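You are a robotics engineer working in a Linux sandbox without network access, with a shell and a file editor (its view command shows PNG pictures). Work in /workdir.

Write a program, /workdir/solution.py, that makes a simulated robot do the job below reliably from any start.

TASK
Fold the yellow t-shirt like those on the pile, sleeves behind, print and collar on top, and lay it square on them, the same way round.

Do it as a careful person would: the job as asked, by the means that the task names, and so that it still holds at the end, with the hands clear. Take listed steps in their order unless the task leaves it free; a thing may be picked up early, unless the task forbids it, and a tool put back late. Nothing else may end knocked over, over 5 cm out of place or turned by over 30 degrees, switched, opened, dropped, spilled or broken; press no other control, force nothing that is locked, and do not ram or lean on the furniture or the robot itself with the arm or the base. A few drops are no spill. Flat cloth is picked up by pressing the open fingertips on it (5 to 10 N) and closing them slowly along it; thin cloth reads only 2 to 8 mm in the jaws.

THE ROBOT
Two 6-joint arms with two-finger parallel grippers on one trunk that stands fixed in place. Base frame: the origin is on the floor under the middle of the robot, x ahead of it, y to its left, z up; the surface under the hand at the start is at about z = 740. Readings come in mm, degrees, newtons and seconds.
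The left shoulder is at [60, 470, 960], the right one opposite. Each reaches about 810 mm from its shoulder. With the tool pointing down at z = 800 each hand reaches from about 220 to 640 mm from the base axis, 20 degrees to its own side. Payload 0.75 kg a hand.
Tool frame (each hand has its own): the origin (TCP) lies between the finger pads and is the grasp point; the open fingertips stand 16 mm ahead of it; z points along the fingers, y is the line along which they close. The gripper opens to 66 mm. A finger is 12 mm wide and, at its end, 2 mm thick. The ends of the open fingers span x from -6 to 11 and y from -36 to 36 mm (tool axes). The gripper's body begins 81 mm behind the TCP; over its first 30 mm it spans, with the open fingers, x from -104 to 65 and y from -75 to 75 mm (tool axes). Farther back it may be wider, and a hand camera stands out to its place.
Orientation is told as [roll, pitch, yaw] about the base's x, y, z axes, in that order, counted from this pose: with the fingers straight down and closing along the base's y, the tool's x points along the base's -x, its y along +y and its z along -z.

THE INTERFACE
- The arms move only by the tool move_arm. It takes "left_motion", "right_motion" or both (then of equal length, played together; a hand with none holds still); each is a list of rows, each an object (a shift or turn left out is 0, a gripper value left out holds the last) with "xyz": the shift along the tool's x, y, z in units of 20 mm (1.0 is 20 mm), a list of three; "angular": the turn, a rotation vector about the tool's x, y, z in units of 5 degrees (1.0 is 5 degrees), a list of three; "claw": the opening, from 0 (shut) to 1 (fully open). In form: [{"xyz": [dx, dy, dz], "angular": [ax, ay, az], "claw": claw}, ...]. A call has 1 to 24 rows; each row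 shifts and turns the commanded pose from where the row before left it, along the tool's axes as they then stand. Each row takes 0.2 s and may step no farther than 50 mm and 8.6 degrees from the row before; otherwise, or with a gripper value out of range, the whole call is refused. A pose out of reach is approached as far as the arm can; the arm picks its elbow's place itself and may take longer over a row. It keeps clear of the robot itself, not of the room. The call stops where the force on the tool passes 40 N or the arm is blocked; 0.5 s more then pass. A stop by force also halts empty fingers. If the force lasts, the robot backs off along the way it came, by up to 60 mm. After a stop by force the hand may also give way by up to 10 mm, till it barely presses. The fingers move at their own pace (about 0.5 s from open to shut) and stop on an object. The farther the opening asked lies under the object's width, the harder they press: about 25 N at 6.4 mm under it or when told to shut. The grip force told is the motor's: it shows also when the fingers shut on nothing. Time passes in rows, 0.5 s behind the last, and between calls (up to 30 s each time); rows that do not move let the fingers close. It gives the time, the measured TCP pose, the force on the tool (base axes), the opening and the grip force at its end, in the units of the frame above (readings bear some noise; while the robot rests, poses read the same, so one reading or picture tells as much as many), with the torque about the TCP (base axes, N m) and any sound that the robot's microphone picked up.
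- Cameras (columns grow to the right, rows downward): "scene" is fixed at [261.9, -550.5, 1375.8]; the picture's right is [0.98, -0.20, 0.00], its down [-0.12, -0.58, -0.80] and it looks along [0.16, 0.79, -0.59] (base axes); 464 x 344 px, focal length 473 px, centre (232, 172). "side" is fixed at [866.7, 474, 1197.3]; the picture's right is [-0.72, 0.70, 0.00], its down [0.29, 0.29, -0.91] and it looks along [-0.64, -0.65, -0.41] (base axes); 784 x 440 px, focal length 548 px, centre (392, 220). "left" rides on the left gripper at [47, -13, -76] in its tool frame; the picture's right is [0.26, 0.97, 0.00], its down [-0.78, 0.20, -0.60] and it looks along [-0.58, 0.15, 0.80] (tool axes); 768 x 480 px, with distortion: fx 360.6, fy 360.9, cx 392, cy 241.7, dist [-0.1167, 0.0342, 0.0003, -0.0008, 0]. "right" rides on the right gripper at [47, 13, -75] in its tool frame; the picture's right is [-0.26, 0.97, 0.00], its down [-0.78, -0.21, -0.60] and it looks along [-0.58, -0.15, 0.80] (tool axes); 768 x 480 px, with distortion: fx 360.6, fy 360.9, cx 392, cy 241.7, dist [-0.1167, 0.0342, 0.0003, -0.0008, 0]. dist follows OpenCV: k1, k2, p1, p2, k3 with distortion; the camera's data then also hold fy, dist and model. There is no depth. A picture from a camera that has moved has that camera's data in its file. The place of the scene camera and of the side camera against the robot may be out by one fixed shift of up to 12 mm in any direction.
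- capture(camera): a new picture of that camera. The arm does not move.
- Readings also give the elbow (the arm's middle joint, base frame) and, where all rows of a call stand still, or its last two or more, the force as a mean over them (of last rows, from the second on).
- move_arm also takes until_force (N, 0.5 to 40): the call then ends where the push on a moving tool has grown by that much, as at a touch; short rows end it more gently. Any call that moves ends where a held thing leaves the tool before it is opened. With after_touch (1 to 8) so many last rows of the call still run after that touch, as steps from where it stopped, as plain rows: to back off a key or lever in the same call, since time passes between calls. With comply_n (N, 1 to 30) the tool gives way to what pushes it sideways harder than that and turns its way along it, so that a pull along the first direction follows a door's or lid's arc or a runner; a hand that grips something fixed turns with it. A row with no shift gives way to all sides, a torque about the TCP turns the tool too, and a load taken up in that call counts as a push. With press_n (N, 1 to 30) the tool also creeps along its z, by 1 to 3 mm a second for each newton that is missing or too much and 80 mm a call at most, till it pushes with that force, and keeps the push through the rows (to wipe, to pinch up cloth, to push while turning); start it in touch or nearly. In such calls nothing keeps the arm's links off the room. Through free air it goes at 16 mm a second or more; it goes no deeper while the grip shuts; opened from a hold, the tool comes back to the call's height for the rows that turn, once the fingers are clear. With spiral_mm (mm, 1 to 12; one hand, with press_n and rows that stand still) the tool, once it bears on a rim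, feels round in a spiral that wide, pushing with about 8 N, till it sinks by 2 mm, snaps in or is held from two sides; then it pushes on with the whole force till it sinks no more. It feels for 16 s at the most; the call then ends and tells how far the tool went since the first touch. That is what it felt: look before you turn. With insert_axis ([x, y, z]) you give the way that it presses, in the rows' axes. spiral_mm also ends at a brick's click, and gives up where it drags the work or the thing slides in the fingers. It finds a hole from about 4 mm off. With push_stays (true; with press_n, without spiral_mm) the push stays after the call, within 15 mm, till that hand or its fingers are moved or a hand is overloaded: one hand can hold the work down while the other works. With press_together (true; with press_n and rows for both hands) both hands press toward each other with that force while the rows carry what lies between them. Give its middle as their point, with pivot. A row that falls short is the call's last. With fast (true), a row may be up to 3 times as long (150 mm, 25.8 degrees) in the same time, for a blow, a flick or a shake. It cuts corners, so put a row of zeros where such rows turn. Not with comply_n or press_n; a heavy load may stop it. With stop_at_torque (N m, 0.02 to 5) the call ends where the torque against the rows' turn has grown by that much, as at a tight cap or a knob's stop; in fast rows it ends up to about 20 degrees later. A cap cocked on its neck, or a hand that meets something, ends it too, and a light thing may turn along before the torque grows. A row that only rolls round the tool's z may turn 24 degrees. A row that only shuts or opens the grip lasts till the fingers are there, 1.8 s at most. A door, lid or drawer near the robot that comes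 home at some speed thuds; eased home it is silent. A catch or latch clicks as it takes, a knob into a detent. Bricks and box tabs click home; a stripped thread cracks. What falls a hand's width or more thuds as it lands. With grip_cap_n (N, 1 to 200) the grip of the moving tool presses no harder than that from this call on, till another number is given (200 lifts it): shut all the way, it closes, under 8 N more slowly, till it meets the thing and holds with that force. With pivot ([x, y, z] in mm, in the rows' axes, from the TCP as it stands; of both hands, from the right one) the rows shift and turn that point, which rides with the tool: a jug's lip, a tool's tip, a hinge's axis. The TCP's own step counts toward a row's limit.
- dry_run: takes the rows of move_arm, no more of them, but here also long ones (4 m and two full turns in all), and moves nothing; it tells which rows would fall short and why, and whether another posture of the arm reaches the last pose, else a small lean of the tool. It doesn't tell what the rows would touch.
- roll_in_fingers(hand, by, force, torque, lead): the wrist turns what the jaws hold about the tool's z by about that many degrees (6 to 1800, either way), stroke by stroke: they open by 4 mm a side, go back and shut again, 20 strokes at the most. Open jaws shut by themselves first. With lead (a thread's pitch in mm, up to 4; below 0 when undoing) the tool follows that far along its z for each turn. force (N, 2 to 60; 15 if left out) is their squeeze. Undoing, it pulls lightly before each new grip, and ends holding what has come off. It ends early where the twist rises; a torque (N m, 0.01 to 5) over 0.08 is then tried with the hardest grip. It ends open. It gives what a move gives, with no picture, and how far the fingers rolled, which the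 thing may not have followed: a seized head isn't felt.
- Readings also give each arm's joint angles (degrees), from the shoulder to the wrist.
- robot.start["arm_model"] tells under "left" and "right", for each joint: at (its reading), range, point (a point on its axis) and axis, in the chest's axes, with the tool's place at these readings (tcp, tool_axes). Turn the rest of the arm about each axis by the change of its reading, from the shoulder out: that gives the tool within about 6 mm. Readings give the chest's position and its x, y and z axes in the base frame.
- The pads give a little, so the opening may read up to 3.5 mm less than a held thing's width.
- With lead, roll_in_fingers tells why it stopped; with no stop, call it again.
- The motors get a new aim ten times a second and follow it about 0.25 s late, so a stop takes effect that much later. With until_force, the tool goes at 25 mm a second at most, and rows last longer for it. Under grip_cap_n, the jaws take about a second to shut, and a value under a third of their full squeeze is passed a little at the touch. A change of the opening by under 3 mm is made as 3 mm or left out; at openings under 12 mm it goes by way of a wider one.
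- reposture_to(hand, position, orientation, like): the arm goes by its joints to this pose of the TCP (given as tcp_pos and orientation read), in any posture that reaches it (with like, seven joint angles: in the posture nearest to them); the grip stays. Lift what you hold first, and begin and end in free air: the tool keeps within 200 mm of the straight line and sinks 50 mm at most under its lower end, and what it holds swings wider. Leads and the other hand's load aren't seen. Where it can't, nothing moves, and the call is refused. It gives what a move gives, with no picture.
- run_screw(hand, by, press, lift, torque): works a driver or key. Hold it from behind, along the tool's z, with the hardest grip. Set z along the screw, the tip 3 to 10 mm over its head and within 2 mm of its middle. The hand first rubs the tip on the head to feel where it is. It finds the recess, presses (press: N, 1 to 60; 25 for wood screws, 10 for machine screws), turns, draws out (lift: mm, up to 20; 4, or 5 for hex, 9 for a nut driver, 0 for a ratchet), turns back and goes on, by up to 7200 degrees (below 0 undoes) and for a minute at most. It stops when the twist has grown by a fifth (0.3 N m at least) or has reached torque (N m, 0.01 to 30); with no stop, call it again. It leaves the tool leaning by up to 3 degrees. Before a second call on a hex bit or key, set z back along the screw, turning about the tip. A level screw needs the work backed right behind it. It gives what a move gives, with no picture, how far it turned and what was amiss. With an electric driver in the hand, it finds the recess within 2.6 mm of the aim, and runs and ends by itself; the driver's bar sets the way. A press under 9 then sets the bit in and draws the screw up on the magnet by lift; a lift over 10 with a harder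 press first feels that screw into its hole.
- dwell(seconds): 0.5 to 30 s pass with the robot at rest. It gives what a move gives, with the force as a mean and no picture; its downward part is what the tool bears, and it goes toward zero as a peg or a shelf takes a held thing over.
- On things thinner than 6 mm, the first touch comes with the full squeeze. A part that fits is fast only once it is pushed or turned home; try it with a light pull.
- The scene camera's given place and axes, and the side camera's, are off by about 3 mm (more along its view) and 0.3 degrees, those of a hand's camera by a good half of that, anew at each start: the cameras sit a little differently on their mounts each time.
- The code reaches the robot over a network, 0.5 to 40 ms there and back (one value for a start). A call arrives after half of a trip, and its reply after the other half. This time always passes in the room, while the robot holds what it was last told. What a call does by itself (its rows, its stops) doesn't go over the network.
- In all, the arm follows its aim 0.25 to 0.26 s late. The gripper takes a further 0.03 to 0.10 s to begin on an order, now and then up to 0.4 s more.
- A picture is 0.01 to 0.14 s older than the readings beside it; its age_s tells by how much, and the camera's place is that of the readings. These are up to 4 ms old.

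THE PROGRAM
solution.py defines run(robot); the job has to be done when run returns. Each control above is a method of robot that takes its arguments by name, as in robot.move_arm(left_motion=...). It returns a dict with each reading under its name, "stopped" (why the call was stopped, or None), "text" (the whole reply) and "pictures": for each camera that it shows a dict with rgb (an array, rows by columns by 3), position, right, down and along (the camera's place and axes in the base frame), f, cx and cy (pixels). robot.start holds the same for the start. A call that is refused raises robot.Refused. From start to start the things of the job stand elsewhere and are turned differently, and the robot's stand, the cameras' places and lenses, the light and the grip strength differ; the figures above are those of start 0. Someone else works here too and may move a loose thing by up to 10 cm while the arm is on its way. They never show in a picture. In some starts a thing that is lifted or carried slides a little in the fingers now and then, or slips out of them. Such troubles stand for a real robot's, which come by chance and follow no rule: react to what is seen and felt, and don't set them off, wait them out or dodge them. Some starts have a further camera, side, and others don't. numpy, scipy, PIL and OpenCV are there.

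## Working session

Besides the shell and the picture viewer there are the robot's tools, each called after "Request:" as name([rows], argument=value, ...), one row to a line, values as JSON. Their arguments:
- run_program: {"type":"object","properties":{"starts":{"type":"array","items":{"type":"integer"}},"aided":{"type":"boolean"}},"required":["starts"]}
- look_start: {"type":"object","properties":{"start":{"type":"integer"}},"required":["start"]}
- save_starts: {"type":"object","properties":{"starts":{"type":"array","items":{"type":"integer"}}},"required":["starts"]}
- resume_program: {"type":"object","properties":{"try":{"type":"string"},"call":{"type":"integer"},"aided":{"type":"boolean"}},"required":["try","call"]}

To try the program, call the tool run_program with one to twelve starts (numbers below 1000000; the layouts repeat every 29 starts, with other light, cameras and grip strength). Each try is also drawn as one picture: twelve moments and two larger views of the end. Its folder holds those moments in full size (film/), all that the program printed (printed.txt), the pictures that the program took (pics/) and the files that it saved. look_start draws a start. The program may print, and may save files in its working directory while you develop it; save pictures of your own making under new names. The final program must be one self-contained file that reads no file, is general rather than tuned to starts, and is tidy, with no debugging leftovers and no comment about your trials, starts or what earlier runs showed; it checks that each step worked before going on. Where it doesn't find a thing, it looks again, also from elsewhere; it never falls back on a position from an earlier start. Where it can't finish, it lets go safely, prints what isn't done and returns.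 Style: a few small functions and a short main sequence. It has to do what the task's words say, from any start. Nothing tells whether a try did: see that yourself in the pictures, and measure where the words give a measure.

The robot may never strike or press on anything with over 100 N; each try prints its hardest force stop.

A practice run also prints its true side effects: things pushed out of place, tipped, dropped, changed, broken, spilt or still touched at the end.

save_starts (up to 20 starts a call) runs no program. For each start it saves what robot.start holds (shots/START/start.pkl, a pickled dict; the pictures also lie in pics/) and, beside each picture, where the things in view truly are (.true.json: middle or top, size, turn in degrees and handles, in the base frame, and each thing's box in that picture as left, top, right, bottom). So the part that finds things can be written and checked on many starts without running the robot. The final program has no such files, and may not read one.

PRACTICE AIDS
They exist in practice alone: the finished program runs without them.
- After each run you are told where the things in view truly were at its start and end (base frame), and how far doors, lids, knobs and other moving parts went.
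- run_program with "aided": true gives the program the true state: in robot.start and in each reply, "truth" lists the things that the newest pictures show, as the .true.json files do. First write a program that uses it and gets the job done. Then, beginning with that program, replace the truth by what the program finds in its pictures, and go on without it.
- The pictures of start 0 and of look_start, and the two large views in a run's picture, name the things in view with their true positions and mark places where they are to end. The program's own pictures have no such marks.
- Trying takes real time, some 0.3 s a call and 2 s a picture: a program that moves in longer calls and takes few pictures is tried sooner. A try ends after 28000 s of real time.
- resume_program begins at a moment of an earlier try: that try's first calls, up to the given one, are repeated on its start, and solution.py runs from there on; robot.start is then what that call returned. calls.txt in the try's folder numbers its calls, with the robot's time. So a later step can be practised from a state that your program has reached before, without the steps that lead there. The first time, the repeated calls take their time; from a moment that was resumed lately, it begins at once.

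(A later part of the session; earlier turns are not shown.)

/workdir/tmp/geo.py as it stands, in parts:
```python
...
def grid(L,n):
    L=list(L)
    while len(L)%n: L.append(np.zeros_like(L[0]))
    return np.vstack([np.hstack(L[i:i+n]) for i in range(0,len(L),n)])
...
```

```bash
cd /workdir; cat src/b_see.py; cat tmp/ev.sh tmp/rs.sh tmp/sh.py tmp/m.py tmp/z.py; cat tmp/fake2.py
```

```text
# ---------------------------------------------------------------- seeing

CELL, CORNER, SHAPE = 2.0, 120 - 780j, (410, 720)
GRID = CORNER + CELL * flat(np.stack(np.indices(SHAPE), -1))
ASIDE = {"left": 440 + 230j, "right": 460 - 420j}
FINGERS = ([(0, 120), (300, 108), (300, 180), (140, 480), (0, 480)],
           [(480, 200), (508, 165), (768, 285), (768, 480), (525, 480)])


def blur(image, sigma):
    return cv2.GaussianBlur(image.astype(np.float32), (0, 0), sigma)


def morph(mask, kind, radius):
    disc = cv2.getStructuringElement(cv2.MORPH_ELLIPSE, (2 * int(radius / CELL) + 1,) * 2)
    return cv2.morphologyEx(mask.astype(np.uint8), kind, disc) > 0


def patches(mask, least=5000):
    """The connected parts of a mask with more than this area, the largest first."""
    _, labels, stats, _ = cv2.connectedComponentsWithStats(mask.astype(np.uint8))
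    areas = stats[1:, cv2.CC_STAT_AREA] * CELL ** 2
    return [labels == i + 1 for i in np.argsort(-areas) if areas[i] > least]


class View:
    """One picture, with a correction (turn in degrees, shift in mm) of its camera's pose."""

    def __init__(self, name, picture, fix=(0,) * 6):
        self.picture, self.fix = picture, np.array(fix, float)
        self.doubt = np.repeat((3, 6) if name in HANDS else (.3, 8), 3)
        free = np.ones(picture["rgb"].shape[:2], np.uint8)
        for finger in map(np.array, FINGERS if name in HANDS else ()):
            if name == "right":
                finger[:, 0] = np.where(finger[:, 0] < 768, 784 - finger[:, 0], 0)
            cv2.fillPoly(free, [finger], 0)
        self.layers = np.dstack([np.log(blur(picture["rgb"], .7) + 3), free]).astype(np.float32)

    def camera(self, fix):
        axes = np.array([self.picture[key] for key in ("right", "down", "along")], float)
        return self.picture["position"] + fix[3:], cv2.Rodrigues(np.radians(fix[:3]))[0].T @ axes

    def rays(self, places, height=0):
        position, axes = self.camera(self.fix)
        return (np.stack([places.real, places.imag, np.full(places.shape, TABLE + height)], -1) - position) @ axes.T

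    def hits(self, rays, fix):
        position, axes = self.camera(fix)
        rays = rays @ axes
        return flat(position) + flat(rays) * (TABLE - position[2]) / rays[:, 2]

    def from_above(self, height=0):
        """On the grid at this height: the logarithm of the colours, how steeply they are seen, and where wood is."""
        p, rays = self.picture, self.rays(GRID, height)
        k1, k2 = p.get("dist", (0, 0))[:2]
        u = rays[..., :2] / np.maximum(rays[..., 2:], 1)
        r = np.minimum((u ** 2).sum(-1, keepdims=True), 3)
        u = u * (1 + k1 * r + k2 * r * r) * (p["f"], p.get("fy", p["f"])) + (p["cx"], p["cy"])
        top = cv2.remap(self.layers, np.clip(u, -9, 9999).astype(np.float32), None, cv2.INTER_LINEAR)
        steep = (p["position"][2] - TABLE - height) / np.linalg.norm(rays, axis=-1)
        steep *= (top[..., 3] > .99) & (steep > .33)
        red, yellow = top[..., 0] - top[..., 1], top[..., 1] - top[..., 2]
        wood = (steep > 0) & (top[..., 1] > 3.2) & (red > .08) & (yellow < .36) & (yellow < red)
        return top[..., :3], steep, wood

    def read_grain(self):
        colour, _, wood = self.from_above()
        self.wood = mask = morph(wood, cv2.MORPH_ERODE, 6).astype(np.float32)

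        def mean(image, sigma):
            return blur(image * mask, sigma) / (blur(mask, sigma) + 1e-4)

        bands = [mean(c, 1.5) - mean(c, 7) for c in (colour[..., 0] - colour[..., 2], colour.mean(-1))]
        self.grain = np.dstack([band * mask / (np.sqrt(mean(band ** 2, 14)) + 1e-3) for band in bands])


def grain_matches(a, b, reach, half=22):
    """Pairs of places at which two views show the same patch of the wood's grain."""
    size = 2 * half + 1
    cover = [cv2.blur(view.wood, (size, size), borderType=cv2.BORDER_CONSTANT) for view in (a, b)]
    pairs = []
    for i, j in np.argwhere(((cover[0] > .85) & (cover[1] > .6))[half:-half:18, half:-half:18]) * 18:
        i0, j0 = max(i - reach, 0), max(j - reach, 0)
        patch = a.grain[i:i + size, j:j + size]
        score = cv2.matchTemplate(b.grain[i0:i + size + reach, j0:j + size + reach], patch, cv2.TM_CCORR)
        u, v = np.unravel_index(score.argmax(), score.shape)
        if score[u, v] > .42 * patch.size and 0 < u < score.shape[0] - 1 and 0 < v < score.shape[1] - 1:
            pairs.append([GRID[i + half, j + half], GRID[i0 + u + half, j0 + v + half]])
    return np.array(pairs)


def register(views, known=()):
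    """Corrects the views' poses until they agree on the grain, with each other and with the known ones."""
    everyone = [*views, *known]
    for reach, tolerance in (40, 10), (12, 3), (5, 2):
        for view in views:
            view.read_grain()
        links = [(i, j, a.rays(pairs[:, 0]), b.rays(pairs[:, 1]))
                 for i, a in enumerate(views) for j, b in enumerate(everyone) if j > i
                 for pairs in [grain_matches(a, b, reach)] if len(pairs) >= 4]

        def misfit(x):
            fixes = [*x.reshape(-1, 6), *(view.fix for view in known)]
            out = [fix / view.doubt for fix, view in zip(fixes, views)]
            for i, j, a, b in links:
                gap = (everyone[i].hits(a, fixes[i]) - everyone[j].hits(b, fixes[j])) / tolerance
                size = abs(gap) ** 2 + 1e-9
                out.append((.5 * gap * np.sqrt(np.log1p(size) / size)).view(float))
            return np.concatenate(out)

        best = least_squares(misfit, np.ravel([view.fix for view in views]), max_nfev=20).x
        for view, fix in zip(views, best.reshape(-1, 6)):
            view.fix = fix


def below_median(image, radius=30):
    """By how much each cell lies under the median of its surroundings."""
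    return cv2.medianBlur(np.clip(image * 100 + 100, 0, 255).astype(np.uint8), int(radius / CELL) * 2 + 1) / 100 - 1 - image


class Top:
    """Where the views together show wood, yellow cloth and its print, seen from above."""

    def __init__(self, views, height=4, left_edge=np.inf):
        yellow, self.wood, self.seen = np.zeros((3, *SHAPE), bool)
        ink, best = np.zeros((2, *SHAPE))
        for view in views:
            colour, steep, wood = view.from_above(height)
            if not wood.any():
                continue
            red, green, blue = np.moveaxis(colour - np.median(colour[wood], axis=0), -1, 0)
            cloth = (steep > 0) & (green - blue > np.interp(green, (.35, .9), (.34, .12)))
            cloth &= np.where(GRID.imag < left_edge, green > -1, (green > .1) & (green - blue > .34))
            clear = cv2.distanceTransform((steep > 0).astype(np.uint8), cv2.DIST_L2, 3).clip(max=8)
            merit = clear * steep ** 2 * np.where(morph(cloth | wood, cv2.MORPH_CLOSE, 24), 1, .01)
            use = merit > best
            best[use], yellow[use], self.wood[use], self.seen[use] = merit[use], cloth[use], wood[use], True
            ink[use] = np.minimum(below_median(red - blue), 1.5 * below_median(red))[use]
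        yellow = morph(yellow, cv2.MORPH_OPEN, 2)
        self.cloth = ndimage.binary_fill_holes(yellow | morph(yellow, cv2.MORPH_CLOSE, 14) & ~self.wood)
        self.ink = np.maximum(ink - .07, 0) * morph(self.cloth, cv2.MORPH_ERODE, 10)

    def left_edge(self):
        """The y at which the table ends on the left."""
        rows = (GRID[:, 0].real > 300) & (GRID[:, 0].real < 780)
        share = self.wood[rows].sum(0) / ((self.seen & ~self.cloth)[rows].sum(0) + 1)
        beyond = (GRID[0].imag > 0) & (share < .75)
        return GRID[0].imag[beyond].min(initial=GRID.imag.max())

    def logo(self, mask):
        """The frame of the print on this cloth (in its ring, towards the collar), or None."""
        ink = self.ink * mask
        dense = blur(ink, 5)
        if dense.max() < .2:
            return None
        ring = GRID.flat[dense.argmax()]
        for _ in range(3):
            ring = np.average(GRID, weights=ink * (abs(GRID - ring) < 26))
        text = ink * (abs(GRID - ring) > 30) * (abs(GRID - ring) < 95)
        if text.sum() < 10:
            return None
        return Frame(ring, unit(ring - np.average(GRID, weights=text)))


def resampled(line, step=4):
    length = np.r_[0, np.cumsum(abs(np.diff(line)))]
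    return np.interp(np.arange(0, length[-1], step), length, line)


def outline(mask):
    """Points round the mask, clockwise and 4 mm apart."""
    contours = cv2.findContours(mask.astype(np.uint8), cv2.RETR_EXTERNAL, cv2.CHAIN_APPROX_NONE)[0]
    line = CORNER + CELL * flat(max(contours, key=len)[:, 0, ::-1])
    line = ndimage.gaussian_filter1d(line, 2, mode="wrap")
    return resampled(line if (line.conj() * np.roll(line, 1)).imag.sum() > 0 else line[::-1])


class Box(NamedTuple):
    """A rectangle of cloth; its frame lies in its middle."""
    frame: Frame
    length: float
    width: float
    bulge: float


def box(mask, axis):
    """The rectangle whose sides follow the mask's edges, with its length roughly along this axis."""
    line = outline(mask)
    edges = np.roll(line, 10) - line
    for _ in range(4):
        off = wrap(bearing(edges / axis), 90)
        axis = axis * heading(np.average(off, weights=1 / (1 + (off / 12) ** 4)))
    z = line / axis
    middle = complex(z.real.max() + z.real.min(), z.imag.max() + z.imag.min()) / 2
    z = z - middle
    ends, sides = z.real[abs(z.imag) < .75 * z.imag.max()], z.imag[abs(z.real) < .7 * z.real.max()]
    low, high = (complex(*(sign * np.percentile(sign * v[sign * v > 0], 70) for v in (ends, sides))) for sign in (-1, 1))
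    size, z = high - low, z - (high + low) / 2
    bulge = np.maximum(abs(z.real) - size.real / 2, abs(z.imag) - size.imag / 2).max()
    return Box(Frame((middle + (high + low) / 2) * axis, axis), size.real, size.imag, bulge)


# The flat shirt's outline from the collar over one shoulder: real parts count towards the hem, imaginary ones sideways.
COLLAR = [-53j, 14 - 30j, 19, 14 + 30j, 53j, 42 + 146j]
SLEEVE = [108 + 268j, 205 + 218j]


def matches(line, corners):
    """For each point of the outline: the frame that fits these corners to it from there on, and the misfit."""
    model = resampled(np.array(corners))
    runs = line[(np.arange(len(line))[:, None] + np.arange(len(model))) % len(line)]
    axes = unit(runs @ (model - model.mean()).conj())
    origins = runs.mean(1) - axes * model.mean()
    return origins, axes, np.sqrt((abs(origins[:, None] + axes[:, None] * model - runs) ** 2).mean(1))


def collar(line):
    """The shirt's frame at its collar, and whether the collar, a shoulder and its sleeve show clearly."""
    rough = matches(line, COLLAR + SLEEVE)[2]
    origins, axes, fine = matches(line, COLLAR)
    i = (rough + 2 * fine).argmin()
    return Frame(origins[i], axes[i]), rough[i] < 16 and fine[i] < 7.5


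def farthest(line, direction):
    return line[(line / direction).real.argmax()]


class Eyes:
    """Looks at the table with the hands' cameras and the scene camera."""

    def __init__(self, robot, arms):
        self.robot, self.arms = robot, arms
        pictures = robot.start["pictures"]
        fixed = [View(name, pictures[name]) for name in ("scene", "side") if name in pictures]
        self.views = self.pictures(**ASIDE)
        self.known = fixed + self.views
        register(self.known)
        for view in self.known:
            view.read_grain()
        self.views.append(fixed[0])
        self.left_edge = Top(self.views).left_edge()
        self.pile = None

    def pictures(self, **places):
        """Pictures of these places; any other empty hand gets out of the way."""
        idle = {hand: place for hand, place in ASIDE.items() if not self.arms.holds(hand)}
        self.arms.swift({hand: viewpoint(hand, place) for hand, place in {**idle, **places}.items()})
        return [View(hand, self.robot.capture(camera=hand)["pictures"][hand]) for hand in places]

    def look(self, scene=True, **places):
        self.views = self.pictures(**places)
        register(self.views, self.known)
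        if scene:
            self.views.append(View("scene", self.robot.capture(camera="scene")["pictures"]["scene"], self.known[0].fix))

    def top(self, height=4):
        return Top(self.views, height, self.left_edge)

    def find_pile(self):
        """Notes the rectangle of the pile, with its axis towards the collars; tells whether it showed clearly."""
        top = self.top(PILE_HEIGHT - 9)
        found = [box(mask, logo.axis) for mask in patches(morph(top.cloth, cv2.MORPH_OPEN, 12), 20000)
                 for logo in [top.logo(mask)] if logo and logo.origin.imag < 0]
        if not found:
            return False
        pile = min(found, key=lambda pile: pile.frame.origin.imag)
        clear = pile.bulge < 10 and abs(pile.length - LENGTH + 10) < 18 and abs(pile.width - WIDTH + 5) < 15
        if clear or not self.pile:
            self.pile = pile
        return clear

    def loose_cloth(self, top, least):
        """The patches of cloth on the table beside the pile."""
        z = self.pile.frame.local(GRID)
        beside = ((abs(z.real) > LENGTH / 2 + 26) | (abs(z.imag) > WIDTH / 2 + 26)) & (z.imag > -WIDTH / 2)
        masks = patches(top.cloth & beside & (GRID.real < 790), least)
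        check(masks, "the shirt is not in sight")
        return masks

    def shirt(self):
        """The mask of the shirt on the table, and whether its print shows."""
        top = self.top()
        mask = self.loose_cloth(top, 12000)[0]
        return mask, (top.ink * mask).sum() * CELL ** 2 > 280

r=$1; shift
for s in "$@"; do echo "== $s"; grep -v "STEP\|  \. \|truth\|LOOK\|END\|VAR" runs/${r}_start$s/log.txt | sed "s/approached as far as the arm can: row [0-9]* //g; s/; the commanded pose is now the measured one//; s/(1 is at the shoulder)//" | awk '{k=$0; sub(/^[^ ]* [^ ]* SETBACK [a-z_]*/,"S",k); if(k!=p) print; p=k}' | cut -c1-${W:-170}; done
for r in "$@"; do d=$(ls -d runs/${r}_*); grep -v "STEP\|  \. \|truth\|LOOK\|END\|VAR\|clock\|left edge\|sync" $d/log.txt | cut -c1-150; grep " 1 \[" $d/log.txt | awk '$NF<12{printf "%s %s; ", $4, $NF}'; echo; done
# sh.py RUN cols scale  start[:i,j,k|:pattern] ...   -> tmp/a.png
import sys,glob,cv2,numpy as np,os
sys.path.insert(0,'/workdir/tmp'); from geo import grid
run,cols,sc=sys.argv[1],int(sys.argv[2]),float(sys.argv[3]); L=[]
X=eval(os.environ.get('X','(160,820)')); Y=eval(os.environ.get('Y','(-330,560)'))
for a in sys.argv[4:]:
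    s,*sel=a.split(':'); F=sorted(glob.glob(f'runs/{run}_start{s}/top*.png'))
    if sel:
        F=[f for k in sel[0].split(',') for f in ([g for g in F if os.path.basename(g).startswith(f'top{int(k):02d}')] if k.isdigit() else F[int(k):][:1] if k[0]=='-' else [g for g in F if k in g])]
    for f in F:
        im=cv2.imread(f)[(X[0]-120)//2:(X[1]-120)//2,(Y[0]+780)//2:(Y[1]+780)//2][::-1,::-1]
        im=cv2.resize(im,None,fx=sc,fy=sc,interpolation=cv2.INTER_AREA if sc<1 else cv2.INTER_CUBIC)
        cv2.putText(im,s+':'+os.path.basename(f)[3:-4][:14],(3,12),0,.42,(0,255,0)); L.append(im)
cv2.imwrite('tmp/a.png',grid(L,cols))
# m.py cols scale RUN_startS[:from] ... : top views of several runs
import sys,glob,cv2,numpy as np,os
sys.path.insert(0,'/workdir/tmp'); from geo import grid
cols,sc=int(sys.argv[1]),float(sys.argv[2]); L=[]
X=eval(os.environ.get('X','(220,680)')); Y=eval(os.environ.get('Y','(-160,300)'))
for a in sys.argv[3:]:
    r,*k=a.split(':'); F=sorted(glob.glob(f'runs/{r}*/top*.png'))[int(k[0]) if k else 2:]
    for f in F:
        im=cv2.imread(f)[(X[0]-120)//2:(X[1]-120)//2,(Y[0]+780)//2:(Y[1]+780)//2][::-1,::-1]
        im=cv2.resize(im,None,fx=sc,fy=sc,interpolation=cv2.INTER_CUBIC)
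        cv2.putText(im,r+':'+os.path.basename(f)[3:5],(3,12),0,.42,(0,255,0)); L.append(im)
cv2.imwrite('tmp/a.png',grid(L,cols))
# zoomed crops round the cloth: z.py dir cols pattern...
import sys,glob; sys.path.insert(0,'/workdir/tmp')
from geo import *
d=glob.glob('runs/'+sys.argv[1]+'*')[0]; L=[]
for spec in sys.argv[3:]:
    name,*at=spec.split('@')
    for f in sorted(glob.glob(f'{d}/pics/{name}.png')):
        c=loadpic(f); im=c['rgb']
        if at:
            p=np.array(eval(at[0]),float); u=project(c,p); r=210*c['f']/((p-c['position'])@c['along'])
            if not np.isfinite(u).all(): continue
            s=200/r; im=cv2.warpAffine(im,np.array([[s,0,200-s*u[0]],[0,s,200-s*u[1]]]),(400,400),flags=cv2.INTER_CUBIC)
        else:
            s=400/im.shape[1]; im=cv2.warpAffine(im,np.array([[s,0,0],[0,s,0.]]),(400,400))
        cv2.putText(im,f.split('/')[-1][:-4],(3,14),0,.45,(0,255,0),1); L.append(im)
cv2.imwrite('tmp/a.png',grid(L,int(sys.argv[2]))[...,::-1])
import sys,pickle,numpy as np,os,cv2
os.makedirs('/workdir/tmp/f',exist_ok=True); os.chdir('/workdir/tmp/f'); sys.path.insert(0,'/workdir')
from scipy.spatial.transform import Rotation as Rot
import solution as S
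C=pickle.load(open('../cuts.pkl','rb')); ST=int(sys.argv[1]); PILE=S.Frame(complex(sys.argv[2]),S.heading(float(sys.argv[3])))
P0=S.Frame(435-327j,S.heading(13))
CAM={'left':([47,-13,-76],[.26,.97,0],[-.78,.2,-.6],[-.58,.15,.8]),'right':([47,13,-75],[-.26,.97,0],[-.78,-.21,-.6],[-.58,-.15,.8])}
rng=np.random.default_rng(0); n=lambda s:(lambda a:a/a.std())(S.blur(rng.normal(size=S.SHAPE),s))
WOOD=np.dstack([125+5*n(2),98+0*n(2),95+4*n(2)])*(1+.06*n(3))[...,None]
WOOD[(S.GRID.imag>480)|(S.GRID.real<200)]=(120,120,130)
def layer(cut,src=None,dst=None):
    im=np.dstack([cut[0],cut[1]*255]).astype(np.float32)
    if src:
        z=(src.world(dst.local(S.GRID))-S.CORNER)/S.CELL; im=cv2.remap(im,z.imag.astype(np.float32),z.real.astype(np.float32),1)
    return im
state=dict(bundle=S.Frame(410+225j,S.heading(-85)),n=0)
nd=S.nudge
def nudge(arms,hand,place,shift,turn,top=0):
    nd(arms,hand,place,shift,turn,top); b=state['bundle']; state['bundle']=S.Frame(b.origin+.95*shift,b.axis*S.heading(turn-4*np.sign(turn)))
S.nudge=nudge
sw=S.swing_round
def swing(*a):
    g=sw(*a); state['bundle']=g; return g
S.swing_round=swing
def world():
    st=S._S.get('step'); L=[(0,np.dstack([WOOD,np.full(S.SHAPE,255)]).astype(np.float32)),(38,layer(C['pile'],P0,PILE))]
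    if st in(None,'locate_pile'): L.append((4,layer(C[ST,0])))
    elif st=='spread': L.append((4,layer((np.zeros((*S.SHAPE,3))+(200,160,70),abs(S.GRID.real-420)<(S.GRID.imag-0).clip(max=100)*.4))))
    elif st=='lay_out': L.append((4,layer(C[ST,1])))
    elif st=='fold_near_side': L.append((4,layer(C[ST,2 if R.grips<5 else 3])))
    elif st=='fold_hem': L.append((4,layer(C[ST,4])))
    elif st in('turn_over','swing_round'): L.append((4,layer(C['down'])))
    elif st=='bring_beside_pile': L.append((6,layer(C['pile'],P0,state['bundle'])))
    elif st=='square_up':
        if not state['n']: state.update(n=1,bundle=S.Frame(PILE.world(6+12j),PILE.axis*S.heading(6)))
        L.append((50,layer(C['pile'],P0,state['bundle'])))
    return L
def render(p):
    h,w=p['rgb'].shape[:2]; uv=np.stack(np.meshgrid(np.arange(w),np.arange(h)),-1).astype(np.float32)
    K=np.array([[p['f'],0,p['cx']],[0,p.get('fy',p['f']),p['cy']],[0,0,1.]])
    u=cv2.undistortPoints(uv.reshape(-1,1,2),K,np.array(p.get('dist',[0]*5),float)).reshape(h,w,2)
    d=u[...,:1]*p['right']+u[...,1:]*p['down']+p['along']; out=np.zeros((h,w,3))+110
    for z,im in world():
        q=(S.flat(np.array(p['position']))+S.flat(d)*(740+z-p['position'][2])/np.minimum(d[...,2],-.01)-S.CORNER)/S.CELL
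        r=cv2.remap(im,q.imag.astype(np.float32),q.real.astype(np.float32),1); a=r[...,3:]/255; out=out*(1-a)+r[...,:3]*a
    return dict(p,rgb=out.clip(0,255).astype(np.uint8))
class R:
    Refused=RuntimeError; grips=0
    def __init__(s):
        s.start=pickle.load(open(f'/workdir/shots/{ST}/start.pkl','rb')); s.t=0; s.w={h:66 for h in S.HANDS}
        s.p={h:np.array(s.start[h+'_tcp_pos'],float) for h in S.HANDS}
        s.R={h:Rot.from_euler('xyz',s.start[h+'_orientation'],degrees=True).as_matrix()@S.DOWN for h in S.HANDS}
        s.start['pictures']={k:render(v) for k,v in s.start['pictures'].items()}
    def rep(s):
        d=dict(t=round(s.t,1),stopped=None,text='')
        for h in S.HANDS:
            d.update({h+'_tcp_pos':list(s.p[h]),h+'_orientation':list(Rot.from_matrix(s.R[h]@S.DOWN).as_euler('xyz',degrees=True)),h+'_force':0,h+'_gripper_width':s.w[h] or 4,h+'_gripper_force':0 if s.w[h] else 25})
        return d
    def move_arm(s,fast=False,**k):
        if 'grip_cap_n' in k: R.grips+=1; s.t+=1
        N=[len(k[h+'_motion']) for h in S.HANDS if h+'_motion' in k]; assert len(set(N))==1 and N[0]<=24
        for i in range(N[0]):
            for h in S.HANDS:
                if h+'_motion' not in k: continue
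                r=k[h+'_motion'][i]; x=np.array(r.get('xyz',[0,0,0]))*20;a=np.array(r.get('angular',[0,0,0]))*5
                assert np.linalg.norm(x)<=(150 if fast else 50) and np.linalg.norm(a)<=(25.8 if fast else 8.6),(x,a)
                s.p[h]=s.p[h]+s.R[h]@x; s.R[h]=s.R[h]@Rot.from_rotvec(a,degrees=True).as_matrix()
                if 'claw' in r: assert 0<=r['claw']<=1; s.w[h]=r['claw']*66
                q=S.Arms.measured(type('B',(),{'reply':s.rep()}),h); sl=S.slack(h,q[:3],q[3:5])[0]
                B=s.p[h]+np.array([[x,y,z] for x in(-104,65) for y in(-75,75) for z in(-81,-111)])@s.R[h].T
                if sl<-4 or abs(q[5]-S.outward(h,S.flat(q)))>170 or ((B[:,0]<178)&(B[:,2]<860)).any() or B[:,2].min()<735: S.note('  !! path',h,q,sl,B.min(0))
            a,b=[s.p[h]+np.outer([0,-95,-200],s.R[h][:,2]) for h in S.HANDS]
            if np.linalg.norm(a[1:,None]-b[1:],axis=2).min()<175: S.note('  !! close',a[0],b[0],np.linalg.norm(a[1:,None]-b[1:],axis=2).min())
        s.t+=.5+.2*N[0]
        return s.rep()
    def capture(s,camera):
        p=s.start['pictures'][camera]
        if camera in CAM:
            o,r,d,a=[s.R[camera]@np.array(x,float) for x in CAM[camera]]; U,_,W=np.linalg.svd([r,d,a]); r,d,a=U@W; p=dict(p,position=s.p[camera]+o,right=r,down=d,along=a)
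        return dict(s.rep(),pictures={camera:render(p)})
S.run(R())
```

```bash
cd /workdir; sh tmp/ev.sh 028 2 9 23 4 17 11 0 | cut -c1-200; ls runs | tr '\n' ' '
```

```text
== 2
0s #0 clock 17:38:17
2s #3 left edge 420.0
20s #12 tail -6.0
41s #23 diagonal True False -127.4 112548.0
60s #35 flat True (450+315j) -102.0 -95.1 116.8 32.4 (460-20j)
80s #47 flat False (513+315j) -144.2 -99.6 243.6 90.8 (343+15j)
80s #47 SETBACK fold_near_side the hem does not lie open
== 9
0s #0 clock 17:37:05
2s #3 left edge 420.0
22s #12 tail 12.0
41s #23 diagonal True False -126.9 124436.0
65s #35 flat True (433+319j) -102.8 -92.5 107.5 6.9 (476+2j)
87s #47 flat False (430+377j) -114.9 -73.9 155.6 7.3 (287+98j)
87s #47 SETBACK fold_near_side the hem does not lie open
== 23
0s #0 clock 17:37:00
2s #3 left edge 374.0
24s #16 tail -26.0
42s #27 diagonal True False -120.8 115656.0
65s #39 flat True (428+309j) -101.1 -93.0 111.4 25.7 (470-8j)
81s #44 SETBACK fold_near_side the cloth slipped out of the fingers
84s #46 !! None ['right hand out of reach, (row 5: the arm is stretched; short by 18.0 mm and 3.0 degrees)']
== 4
0s #0 clock 17:38:05
2s #3 left edge 424.0
20s #12 tail 28.0
39s #23 diagonal True False -130.8 117404.0
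64s #35 flat True (438+328j) -99.2 -95.0 94.7 60.9 (484+77j)
86s #47 flat False (432+414j) -95.2 -86.8 122.8 100.7 (503+96j)
108s #59 flat True (427+363j) -93.1 -90.0 95.9 101.6 (489+119j)
134s #71 flat False (415+414j) -93.0 -85.2 118.5 111.6 (503+103j)
153s #79 SETBACK fold_near_side the near side did not fold straight
== 17
0s #0 clock 17:37:04
3s #3 left edge 372.0
20s #12 tail 10.0
41s #23 diagonal True False -127.4 129988.0
60s #35 flat True (444+328j) -96.0 -92.2 103.9 19.2 (479+58j)
81s #47 flat False (436+396j) -89.3 -89.6 111.9 72.2 (473+146j)
100s #59 flat True (442+359j) -96.5 -92.1 129.2 10.5 (481+148j)
120s #71 SETBACK fold_near_side the collar does not show
== 11
0s #0 clock 17:38:10
2s #3 left edge 372.0
21s #12 tail -4.0
36s #17 SETBACK spread the cloth slipped out of the fingers
== 0
0s #0 clock 17:38:16
3s #3 left edge 432.0
21s #12 tail -10.0
44s #23 diagonal True False -119.6 115176.0
72s #35 flat True (425+316j) -101.6 -93.6 97.7 8.9 (471+79j)
98s #47 flat False (405+410j) -94.0 -90.3 104.9 6.6 (480+142j)
113s #58 strip (410+161j) 88.0 (471.0 212.0 6.1)
113s #58 SETBACK fold_hem the right hand does not reach the cloth
002_start1 004_start1 005_start11 005_start18 005_start21 005_start24 005_start3 005_start9 006_start11 006_start18 006_start21 006_start9 007_start10 007_start11 007_start14 007_start18 007_start21 007_start24 007_start28 007_start3 007_start5 007_start6 007_start7 007_start9 008_start10 008_start11 008_start14 008_start18 008_start21 008_start24 008_start28 008_start3 008_start5 008_start6 008_start7 008_start9 009_start10 009_start11 009_start14 009_start18 009_start21 009_start24 009_start28 009_start3 009_start5 009_start6 009_start7 009_start9 010_start24 011_start24 012_start28 013_start24 014_start24 015_start24 016_start24 017_start24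 018_start24 019_start24 020_start24 021_start24 022_start24 023_start24 024_start24 025_start24 026_start0 026_start1 026_start11 026_start13 026_start16 026_start17 026_start19 026_start2 026_start22 026_start23 026_start25 026_start9 027_start0 027_start1 027_start11 027_start13 027_start16 027_start17 027_start19 027_start2 027_start22 027_start23 027_start25 027_start9 028_start0 028_start1 028_start11 028_start13 028_start16 028_start17 028_start2 028_start22 028_start23 028_start25 028_start4 028_start9 029_start19 030_start19 031_start19 032_start19 033_start19 034_start19 035_start19 036_start19 037_start19 038_start19 039_start19 040_start19 041_start19 042_start19 043_start19 044_start19 
```

```bash
cd /workdir; for r in 036 037 038 039 040 041 042 043 044; do grep EXP runs/${r}_start19/log.txt | cut -c1-100; done; X='(240,700)' Y='(-460,260)' python3 tmp/m.py 4 1.0 040:-2 041:-2 042:-2 043:-2 044:-2 039:-2; tail -22 runs/044_start19/calls.txt | cut -c1-120
```

```text
106s #5 EXP E5(225,climb=True)
106s #5 EXP E2()
106s #5 EXP E3()
0s #2 EXP E5(205,1,45,deep=22,climb=True) # 027_start19
0s #2 EXP E2() # 027_start19
0s #2 EXP E3() # 027_start19
0s #2 EXP E6('along') # 027_start19
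0s #2 EXP E6('across',shift=14,narrow=8) # 027_start19
0s #2 EXP E7(LOW,shift=14,narrow=4) # 027_start19
97 155.4 s capture
98 155.4 s capture
99 156.4 s move_arm
100 157.8 s move_arm
101 159.9 s move_arm
102 159.9 s capture
103 160.5 s capture
104 162.8 s move_arm
105 163.8 s move_arm
106 164.9 s move_arm
107 167.3 s move_arm
108 169.8 s move_arm
109 169.8 s capture
110 169.9 s capture
111 171.6 s move_arm
112 172.7 s move_arm
113 174.1 s move_arm
114 176.2 s move_arm
115 176.2 s capture
116 176.8 s capture
117 177.0 s capture
118 177.0 s capture
```

View /workdir/tmp/a.png

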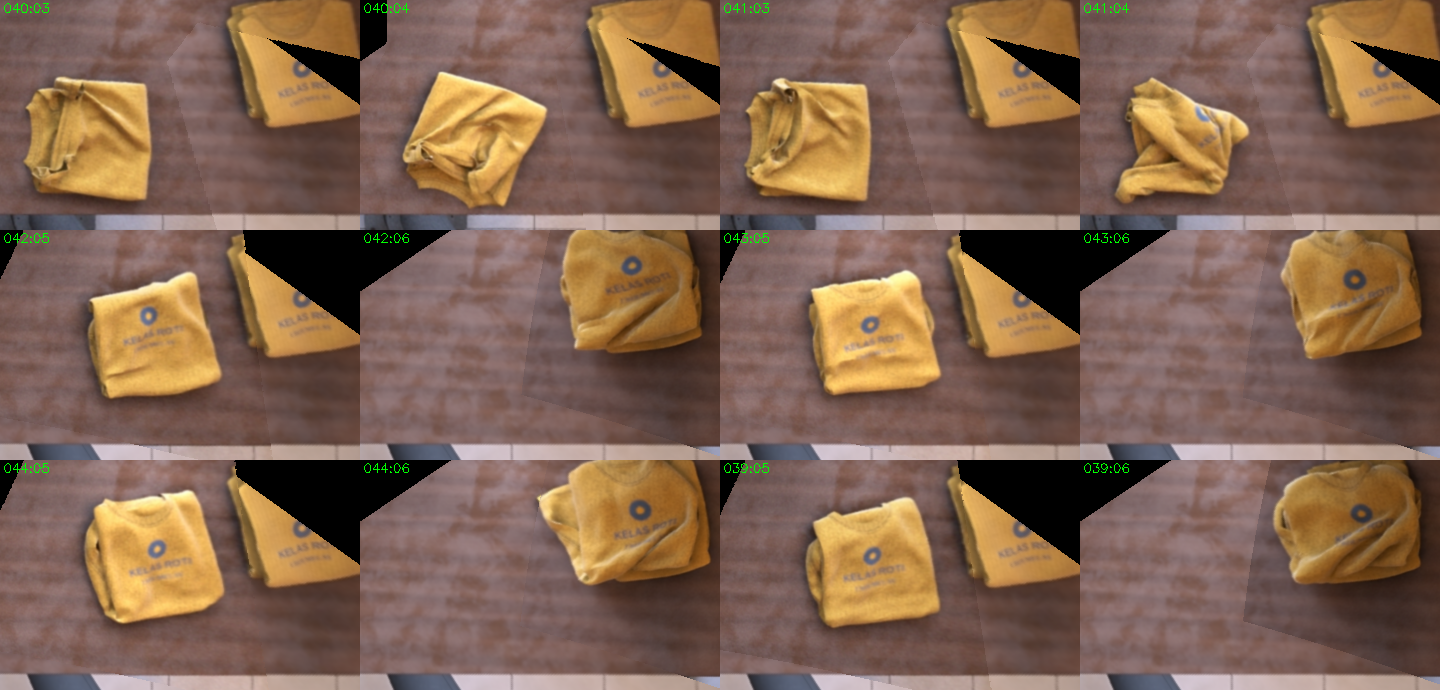

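```bash
cd /workdir; grep -v "  \. " runs/027_start19/log.txt | cut -c1-130 | grep -v "truth" | head -40; python3 tmp/sh.py 028 4 0.8 2:3,4,5 9:3,4,5 23:3,4 4:4,5,6 17:4,5,6 0:4,5
```

```text
0s #0 VAR {'attempts': 3, 'until': 120, 'shoulder': 'v', 'high': 80}
2s #3 STEP locate_pile
2s #3 LOOK 1 locate_pile fix [[-1.89, -2.36, 1.3, 0.76, 0.02, 0.47], [-2.4, -1.43, -0.46, -0.38, -0.52, 0.38], [-0.06, -0.01, -0.1
2s #3 left edge 572.0
6s #7 LOOK 2 locate_pile fix [[-1.82, -2.31, 1.42, 0.04, -0.07, -0.63], [-2.4, -1.2, -0.78, -0.33, -1.16, -0.29], [-0.06, -0.01, -
6s #7 STEP lay_out
6s #7 STEP spread
24s #16 LOOK 3 spread fix [[-2.34, -1.58, -0.78, -0.94, -2.5, 0.0]]
44s #27 LOOK 4 lay_out fix [[-1.78, -2.33, 1.34, -0.22, -0.35, -0.63], [-0.06, -0.01, -0.12, 0.3, 1.01, -1.44]]
66s #35 STEP fold_near_side
68s #39 LOOK 5 fold_near_side fix [[-1.76, -2.25, 1.27, 0.51, -0.41, -1.89], [-2.29, -1.51, -0.77, -1.99, -2.97, 0.45], [-0.06, -0
68s #39 flat True (441+315j) -108.4 -101.4 96.9 7.2 (478+75j)
90s #51 LOOK 6 fold_near_side fix [[-1.79, -2.22, 1.35, 0.05, -0.38, -1.38], [-2.4, -1.58, -0.68, -0.36, -2.44, 0.46], [-0.06, -0.
90s #51 flat False (434+412j) -93.4 -90.7 112.6 2.9 (486+161j)
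90s #51 STEP fold_far_side
103s #58 STEP fold_hem
104s #62 LOOK 7 fold_hem fix [[-1.81, -2.27, 1.28, 0.93, 0.11, -0.88], [-2.26, -1.61, -0.72, -1.26, -2.7, 0.23], [-0.06, -0.01, -0
104s #62 strip (432+157j) 88.6 (469.9 215.2 7.1)
120s #70 STEP turn_over
123s #73 LOOK 8 turn_over fix [[-1.86, -2.36, 1.4, -0.26, 0.72, -1.08], [-0.06, -0.01, -0.12, 0.3, 1.01, -1.44]]
123s #73 bundle (432+111j) 88.5 (235.8 225.2 8.2)
137s #80 STEP bring_beside_pile
139s #84 LOOK 9 bring_beside_pile fix [[-2.4, -1.15, -0.73, -0.73, -1.39, -0.18], [-1.73, -2.3, 1.44, -0.95, 0.37, -0.62], [-0.06,
139s #84 bundle (424+235j) -96.9 (214.8 221.2 18.1)
139s #84 stage (578-321j) 10.7 (233.3 211.2 1.0) (103-285j) 107.6 (14+8j) -19.4
154s #93 LOOK 10 bring_beside_pile fix [[-2.32, -1.26, -0.79, -0.96, -1.46, -0.91], [-2.0, -2.3, 1.42, 1.07, 3.37, -2.18], [-0.06,
154s #93 bundle (421+18j) 7.4 (215.9 220.7 12.9)
154s #93 stage (578-321j) 10.6 (233.3 210.9 1.3) (106-69j) 3.2 (10+8j) -11.1
166s #102 LOOK 11 bring_beside_pile fix [[-2.4, -1.09, -0.83, 0.35, -1.06, -0.26], [-2.06, -2.3, 1.43, 0.81, 1.97, -1.12], [-0.06,
166s #102 bundle (515-41j) 15.4 (216.6 227.4 14.5)
166s #102 stage (578-320j) 10.5 (233.2 210.9 1.8) (13-9j) -4.9 (11+8j) 2.6
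166s #102 STEP draw_onto_pile
180s #109 STEP square_up
182s #112 LOOK 12 square_up fix [[-2.41, -1.25, -0.63, -0.23, -2.08, -0.6], [-0.06, -0.01, -0.12, 0.3, 1.01, -1.44]]
182s #112 on pile (-10+5j) -10.6
192s #120 LOOK 13 square_up fix [[-2.44, -1.3, -0.5, -0.34, -2.03, -0.72], [-0.06, -0.01, -0.12, 0.3, 1.01, -1.44]]
192s #120 on pile (-2+2j) -2.0
192s #120 END
```

View /workdir/tmp/a.png

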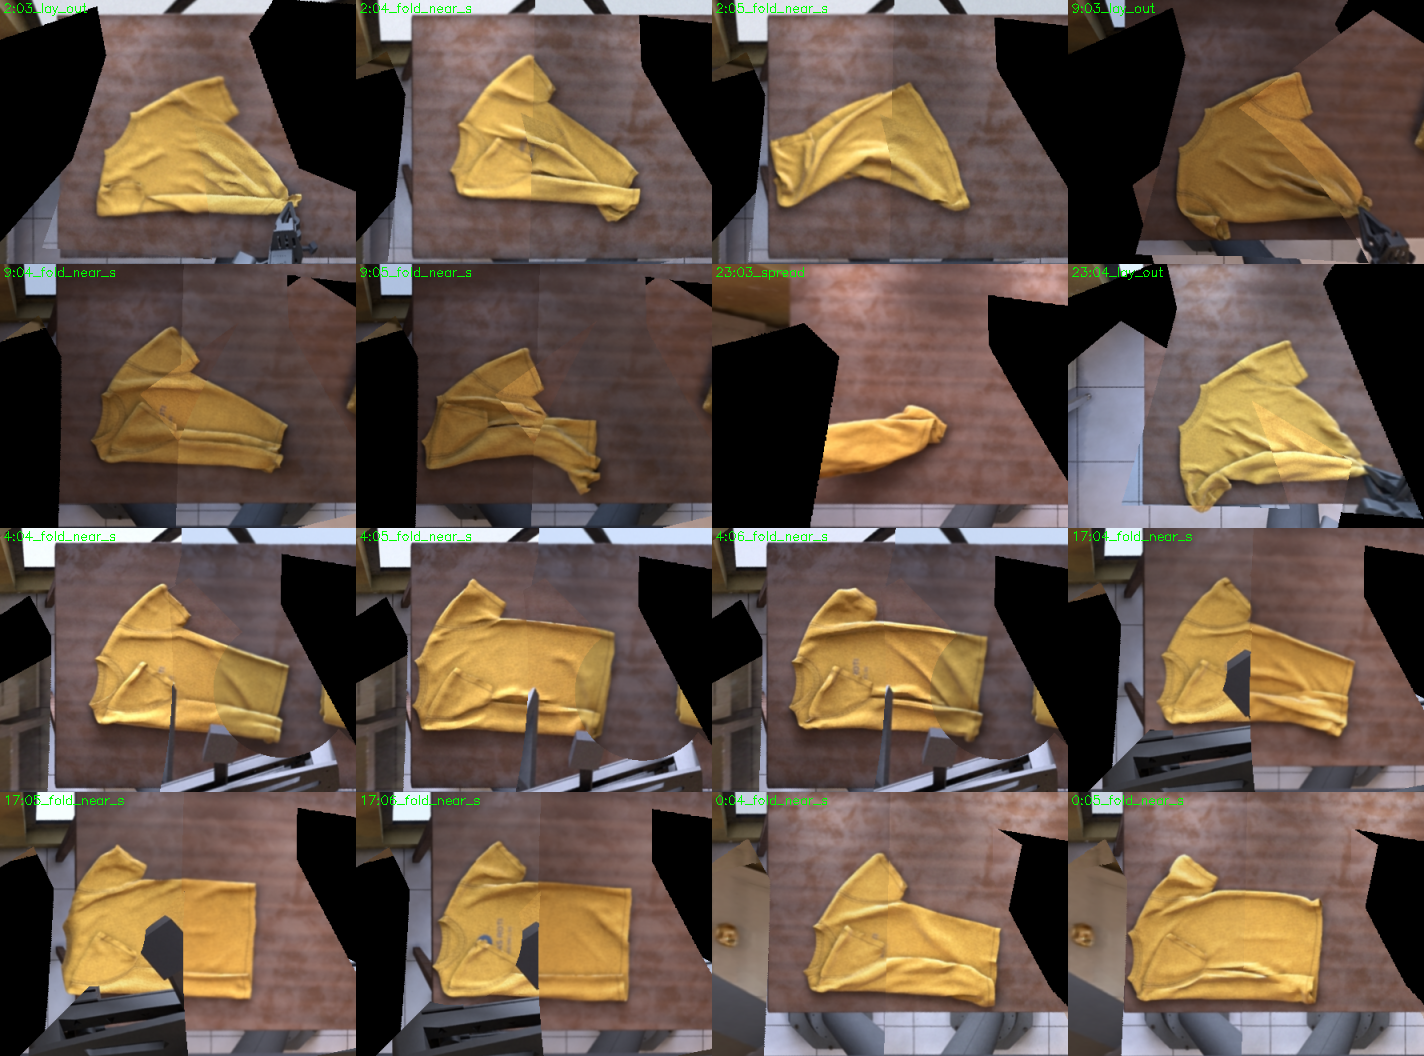

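```bash
cd /workdir; ls runs/028_start4/pics | head -30 | tr '\n' ' '; python3 - <<'E'
import cv2,glob,sys
sys.path.insert(0,'tmp'); from geo import grid
L=[]
for s in 4,17,0:
    for c in 'left','right':
        F=sorted(glob.glob(f'runs/028_start{s}/pics/*_{c}.png')); f=F[3] if len(F)>3 else F[-1]
        im=cv2.resize(cv2.imread(f),None,fx=.7,fy=.7); cv2.putText(im,f[5:],(3,14),0,.5,(0,255,0)); L.append(im)
cv2.imwrite('tmp/a.png',grid(L,2))
E
grep "  \. " runs/028_start4/log.txt | sed -n '38,48p' | cut -c1-150
```

```text
000_left.json 000_left.png 000_right.json 000_right.png 000_scene.json 000_scene.png 000_side.json 000_side.png 002_left.json 002_left.png 003_right.json 003_right.png 015_right.json 015_right.png 028_left.json 028_left.png 029_scene.json 029_scene.png 042_left.json 042_left.png 043_right.json 043_right.png 044_scene.json 044_scene.png 057_left.json 057_left.png 058_right.json 058_right.png 059_scene.json 059_scene.png 69s #37   . left 2 [541. 256. 784.   0.   0. -99.] err [ 1. -1.  5.] F [1. 0. 2.] w 38.9
69s #37   . right 2 [ 421. -138.  784.    0.    0.  -12.] err [6. 1. 6.] F [1. 0. 3.] w 59.9
70s #38   . left 3 [541. 257. 748.   0.   0. -99.] err [ 3. -3. 11.] F [-5.  2. 10.] w 38.6
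70s #38   . right 3 [ 414. -140.  748.    0.    0.  -12.] err [9. 1. 9.] F [1. 0. 7.] w 59.9
72s #39   . left 1 [541. 257. 748.   0.   0. -99.] err [ 5. -4. 10.] F [-2.  2.  8.] w 3.1
72s #39   . right 1 [ 414. -140.  748.    0.    0.  -12.] err [7. 5. 9.] F [4. 3. 9.] w 3.4
77s #40   . left 19 [ 790.  360. 1150.   75.  -10.  -90.] err [  0.  -3. -10.] F [-16.   1.  -4.] w 3.1
77s #40   . right 19 [ 690.  -34. 1150.   76.   50.    0.] err [-2.  4. -7.] F [-6. -9. -2.] w 3.1
81s #41   . left 17 [308. 360. 764.  16.   1. -90.] err [ 6. -4.  5.] F [2. 1. 0.] w 2.8
81s #41   . right 17 [308. -34. 764.  22.   0.   0.] err [6. 3. 4.] F [2. 1. 2.] w 3.1
82s #42   . left 1 [308. 360. 764.  16.   1. -90.] err [ 6. -3.  5.] F [-1.  1.  1.] w 28.0
```

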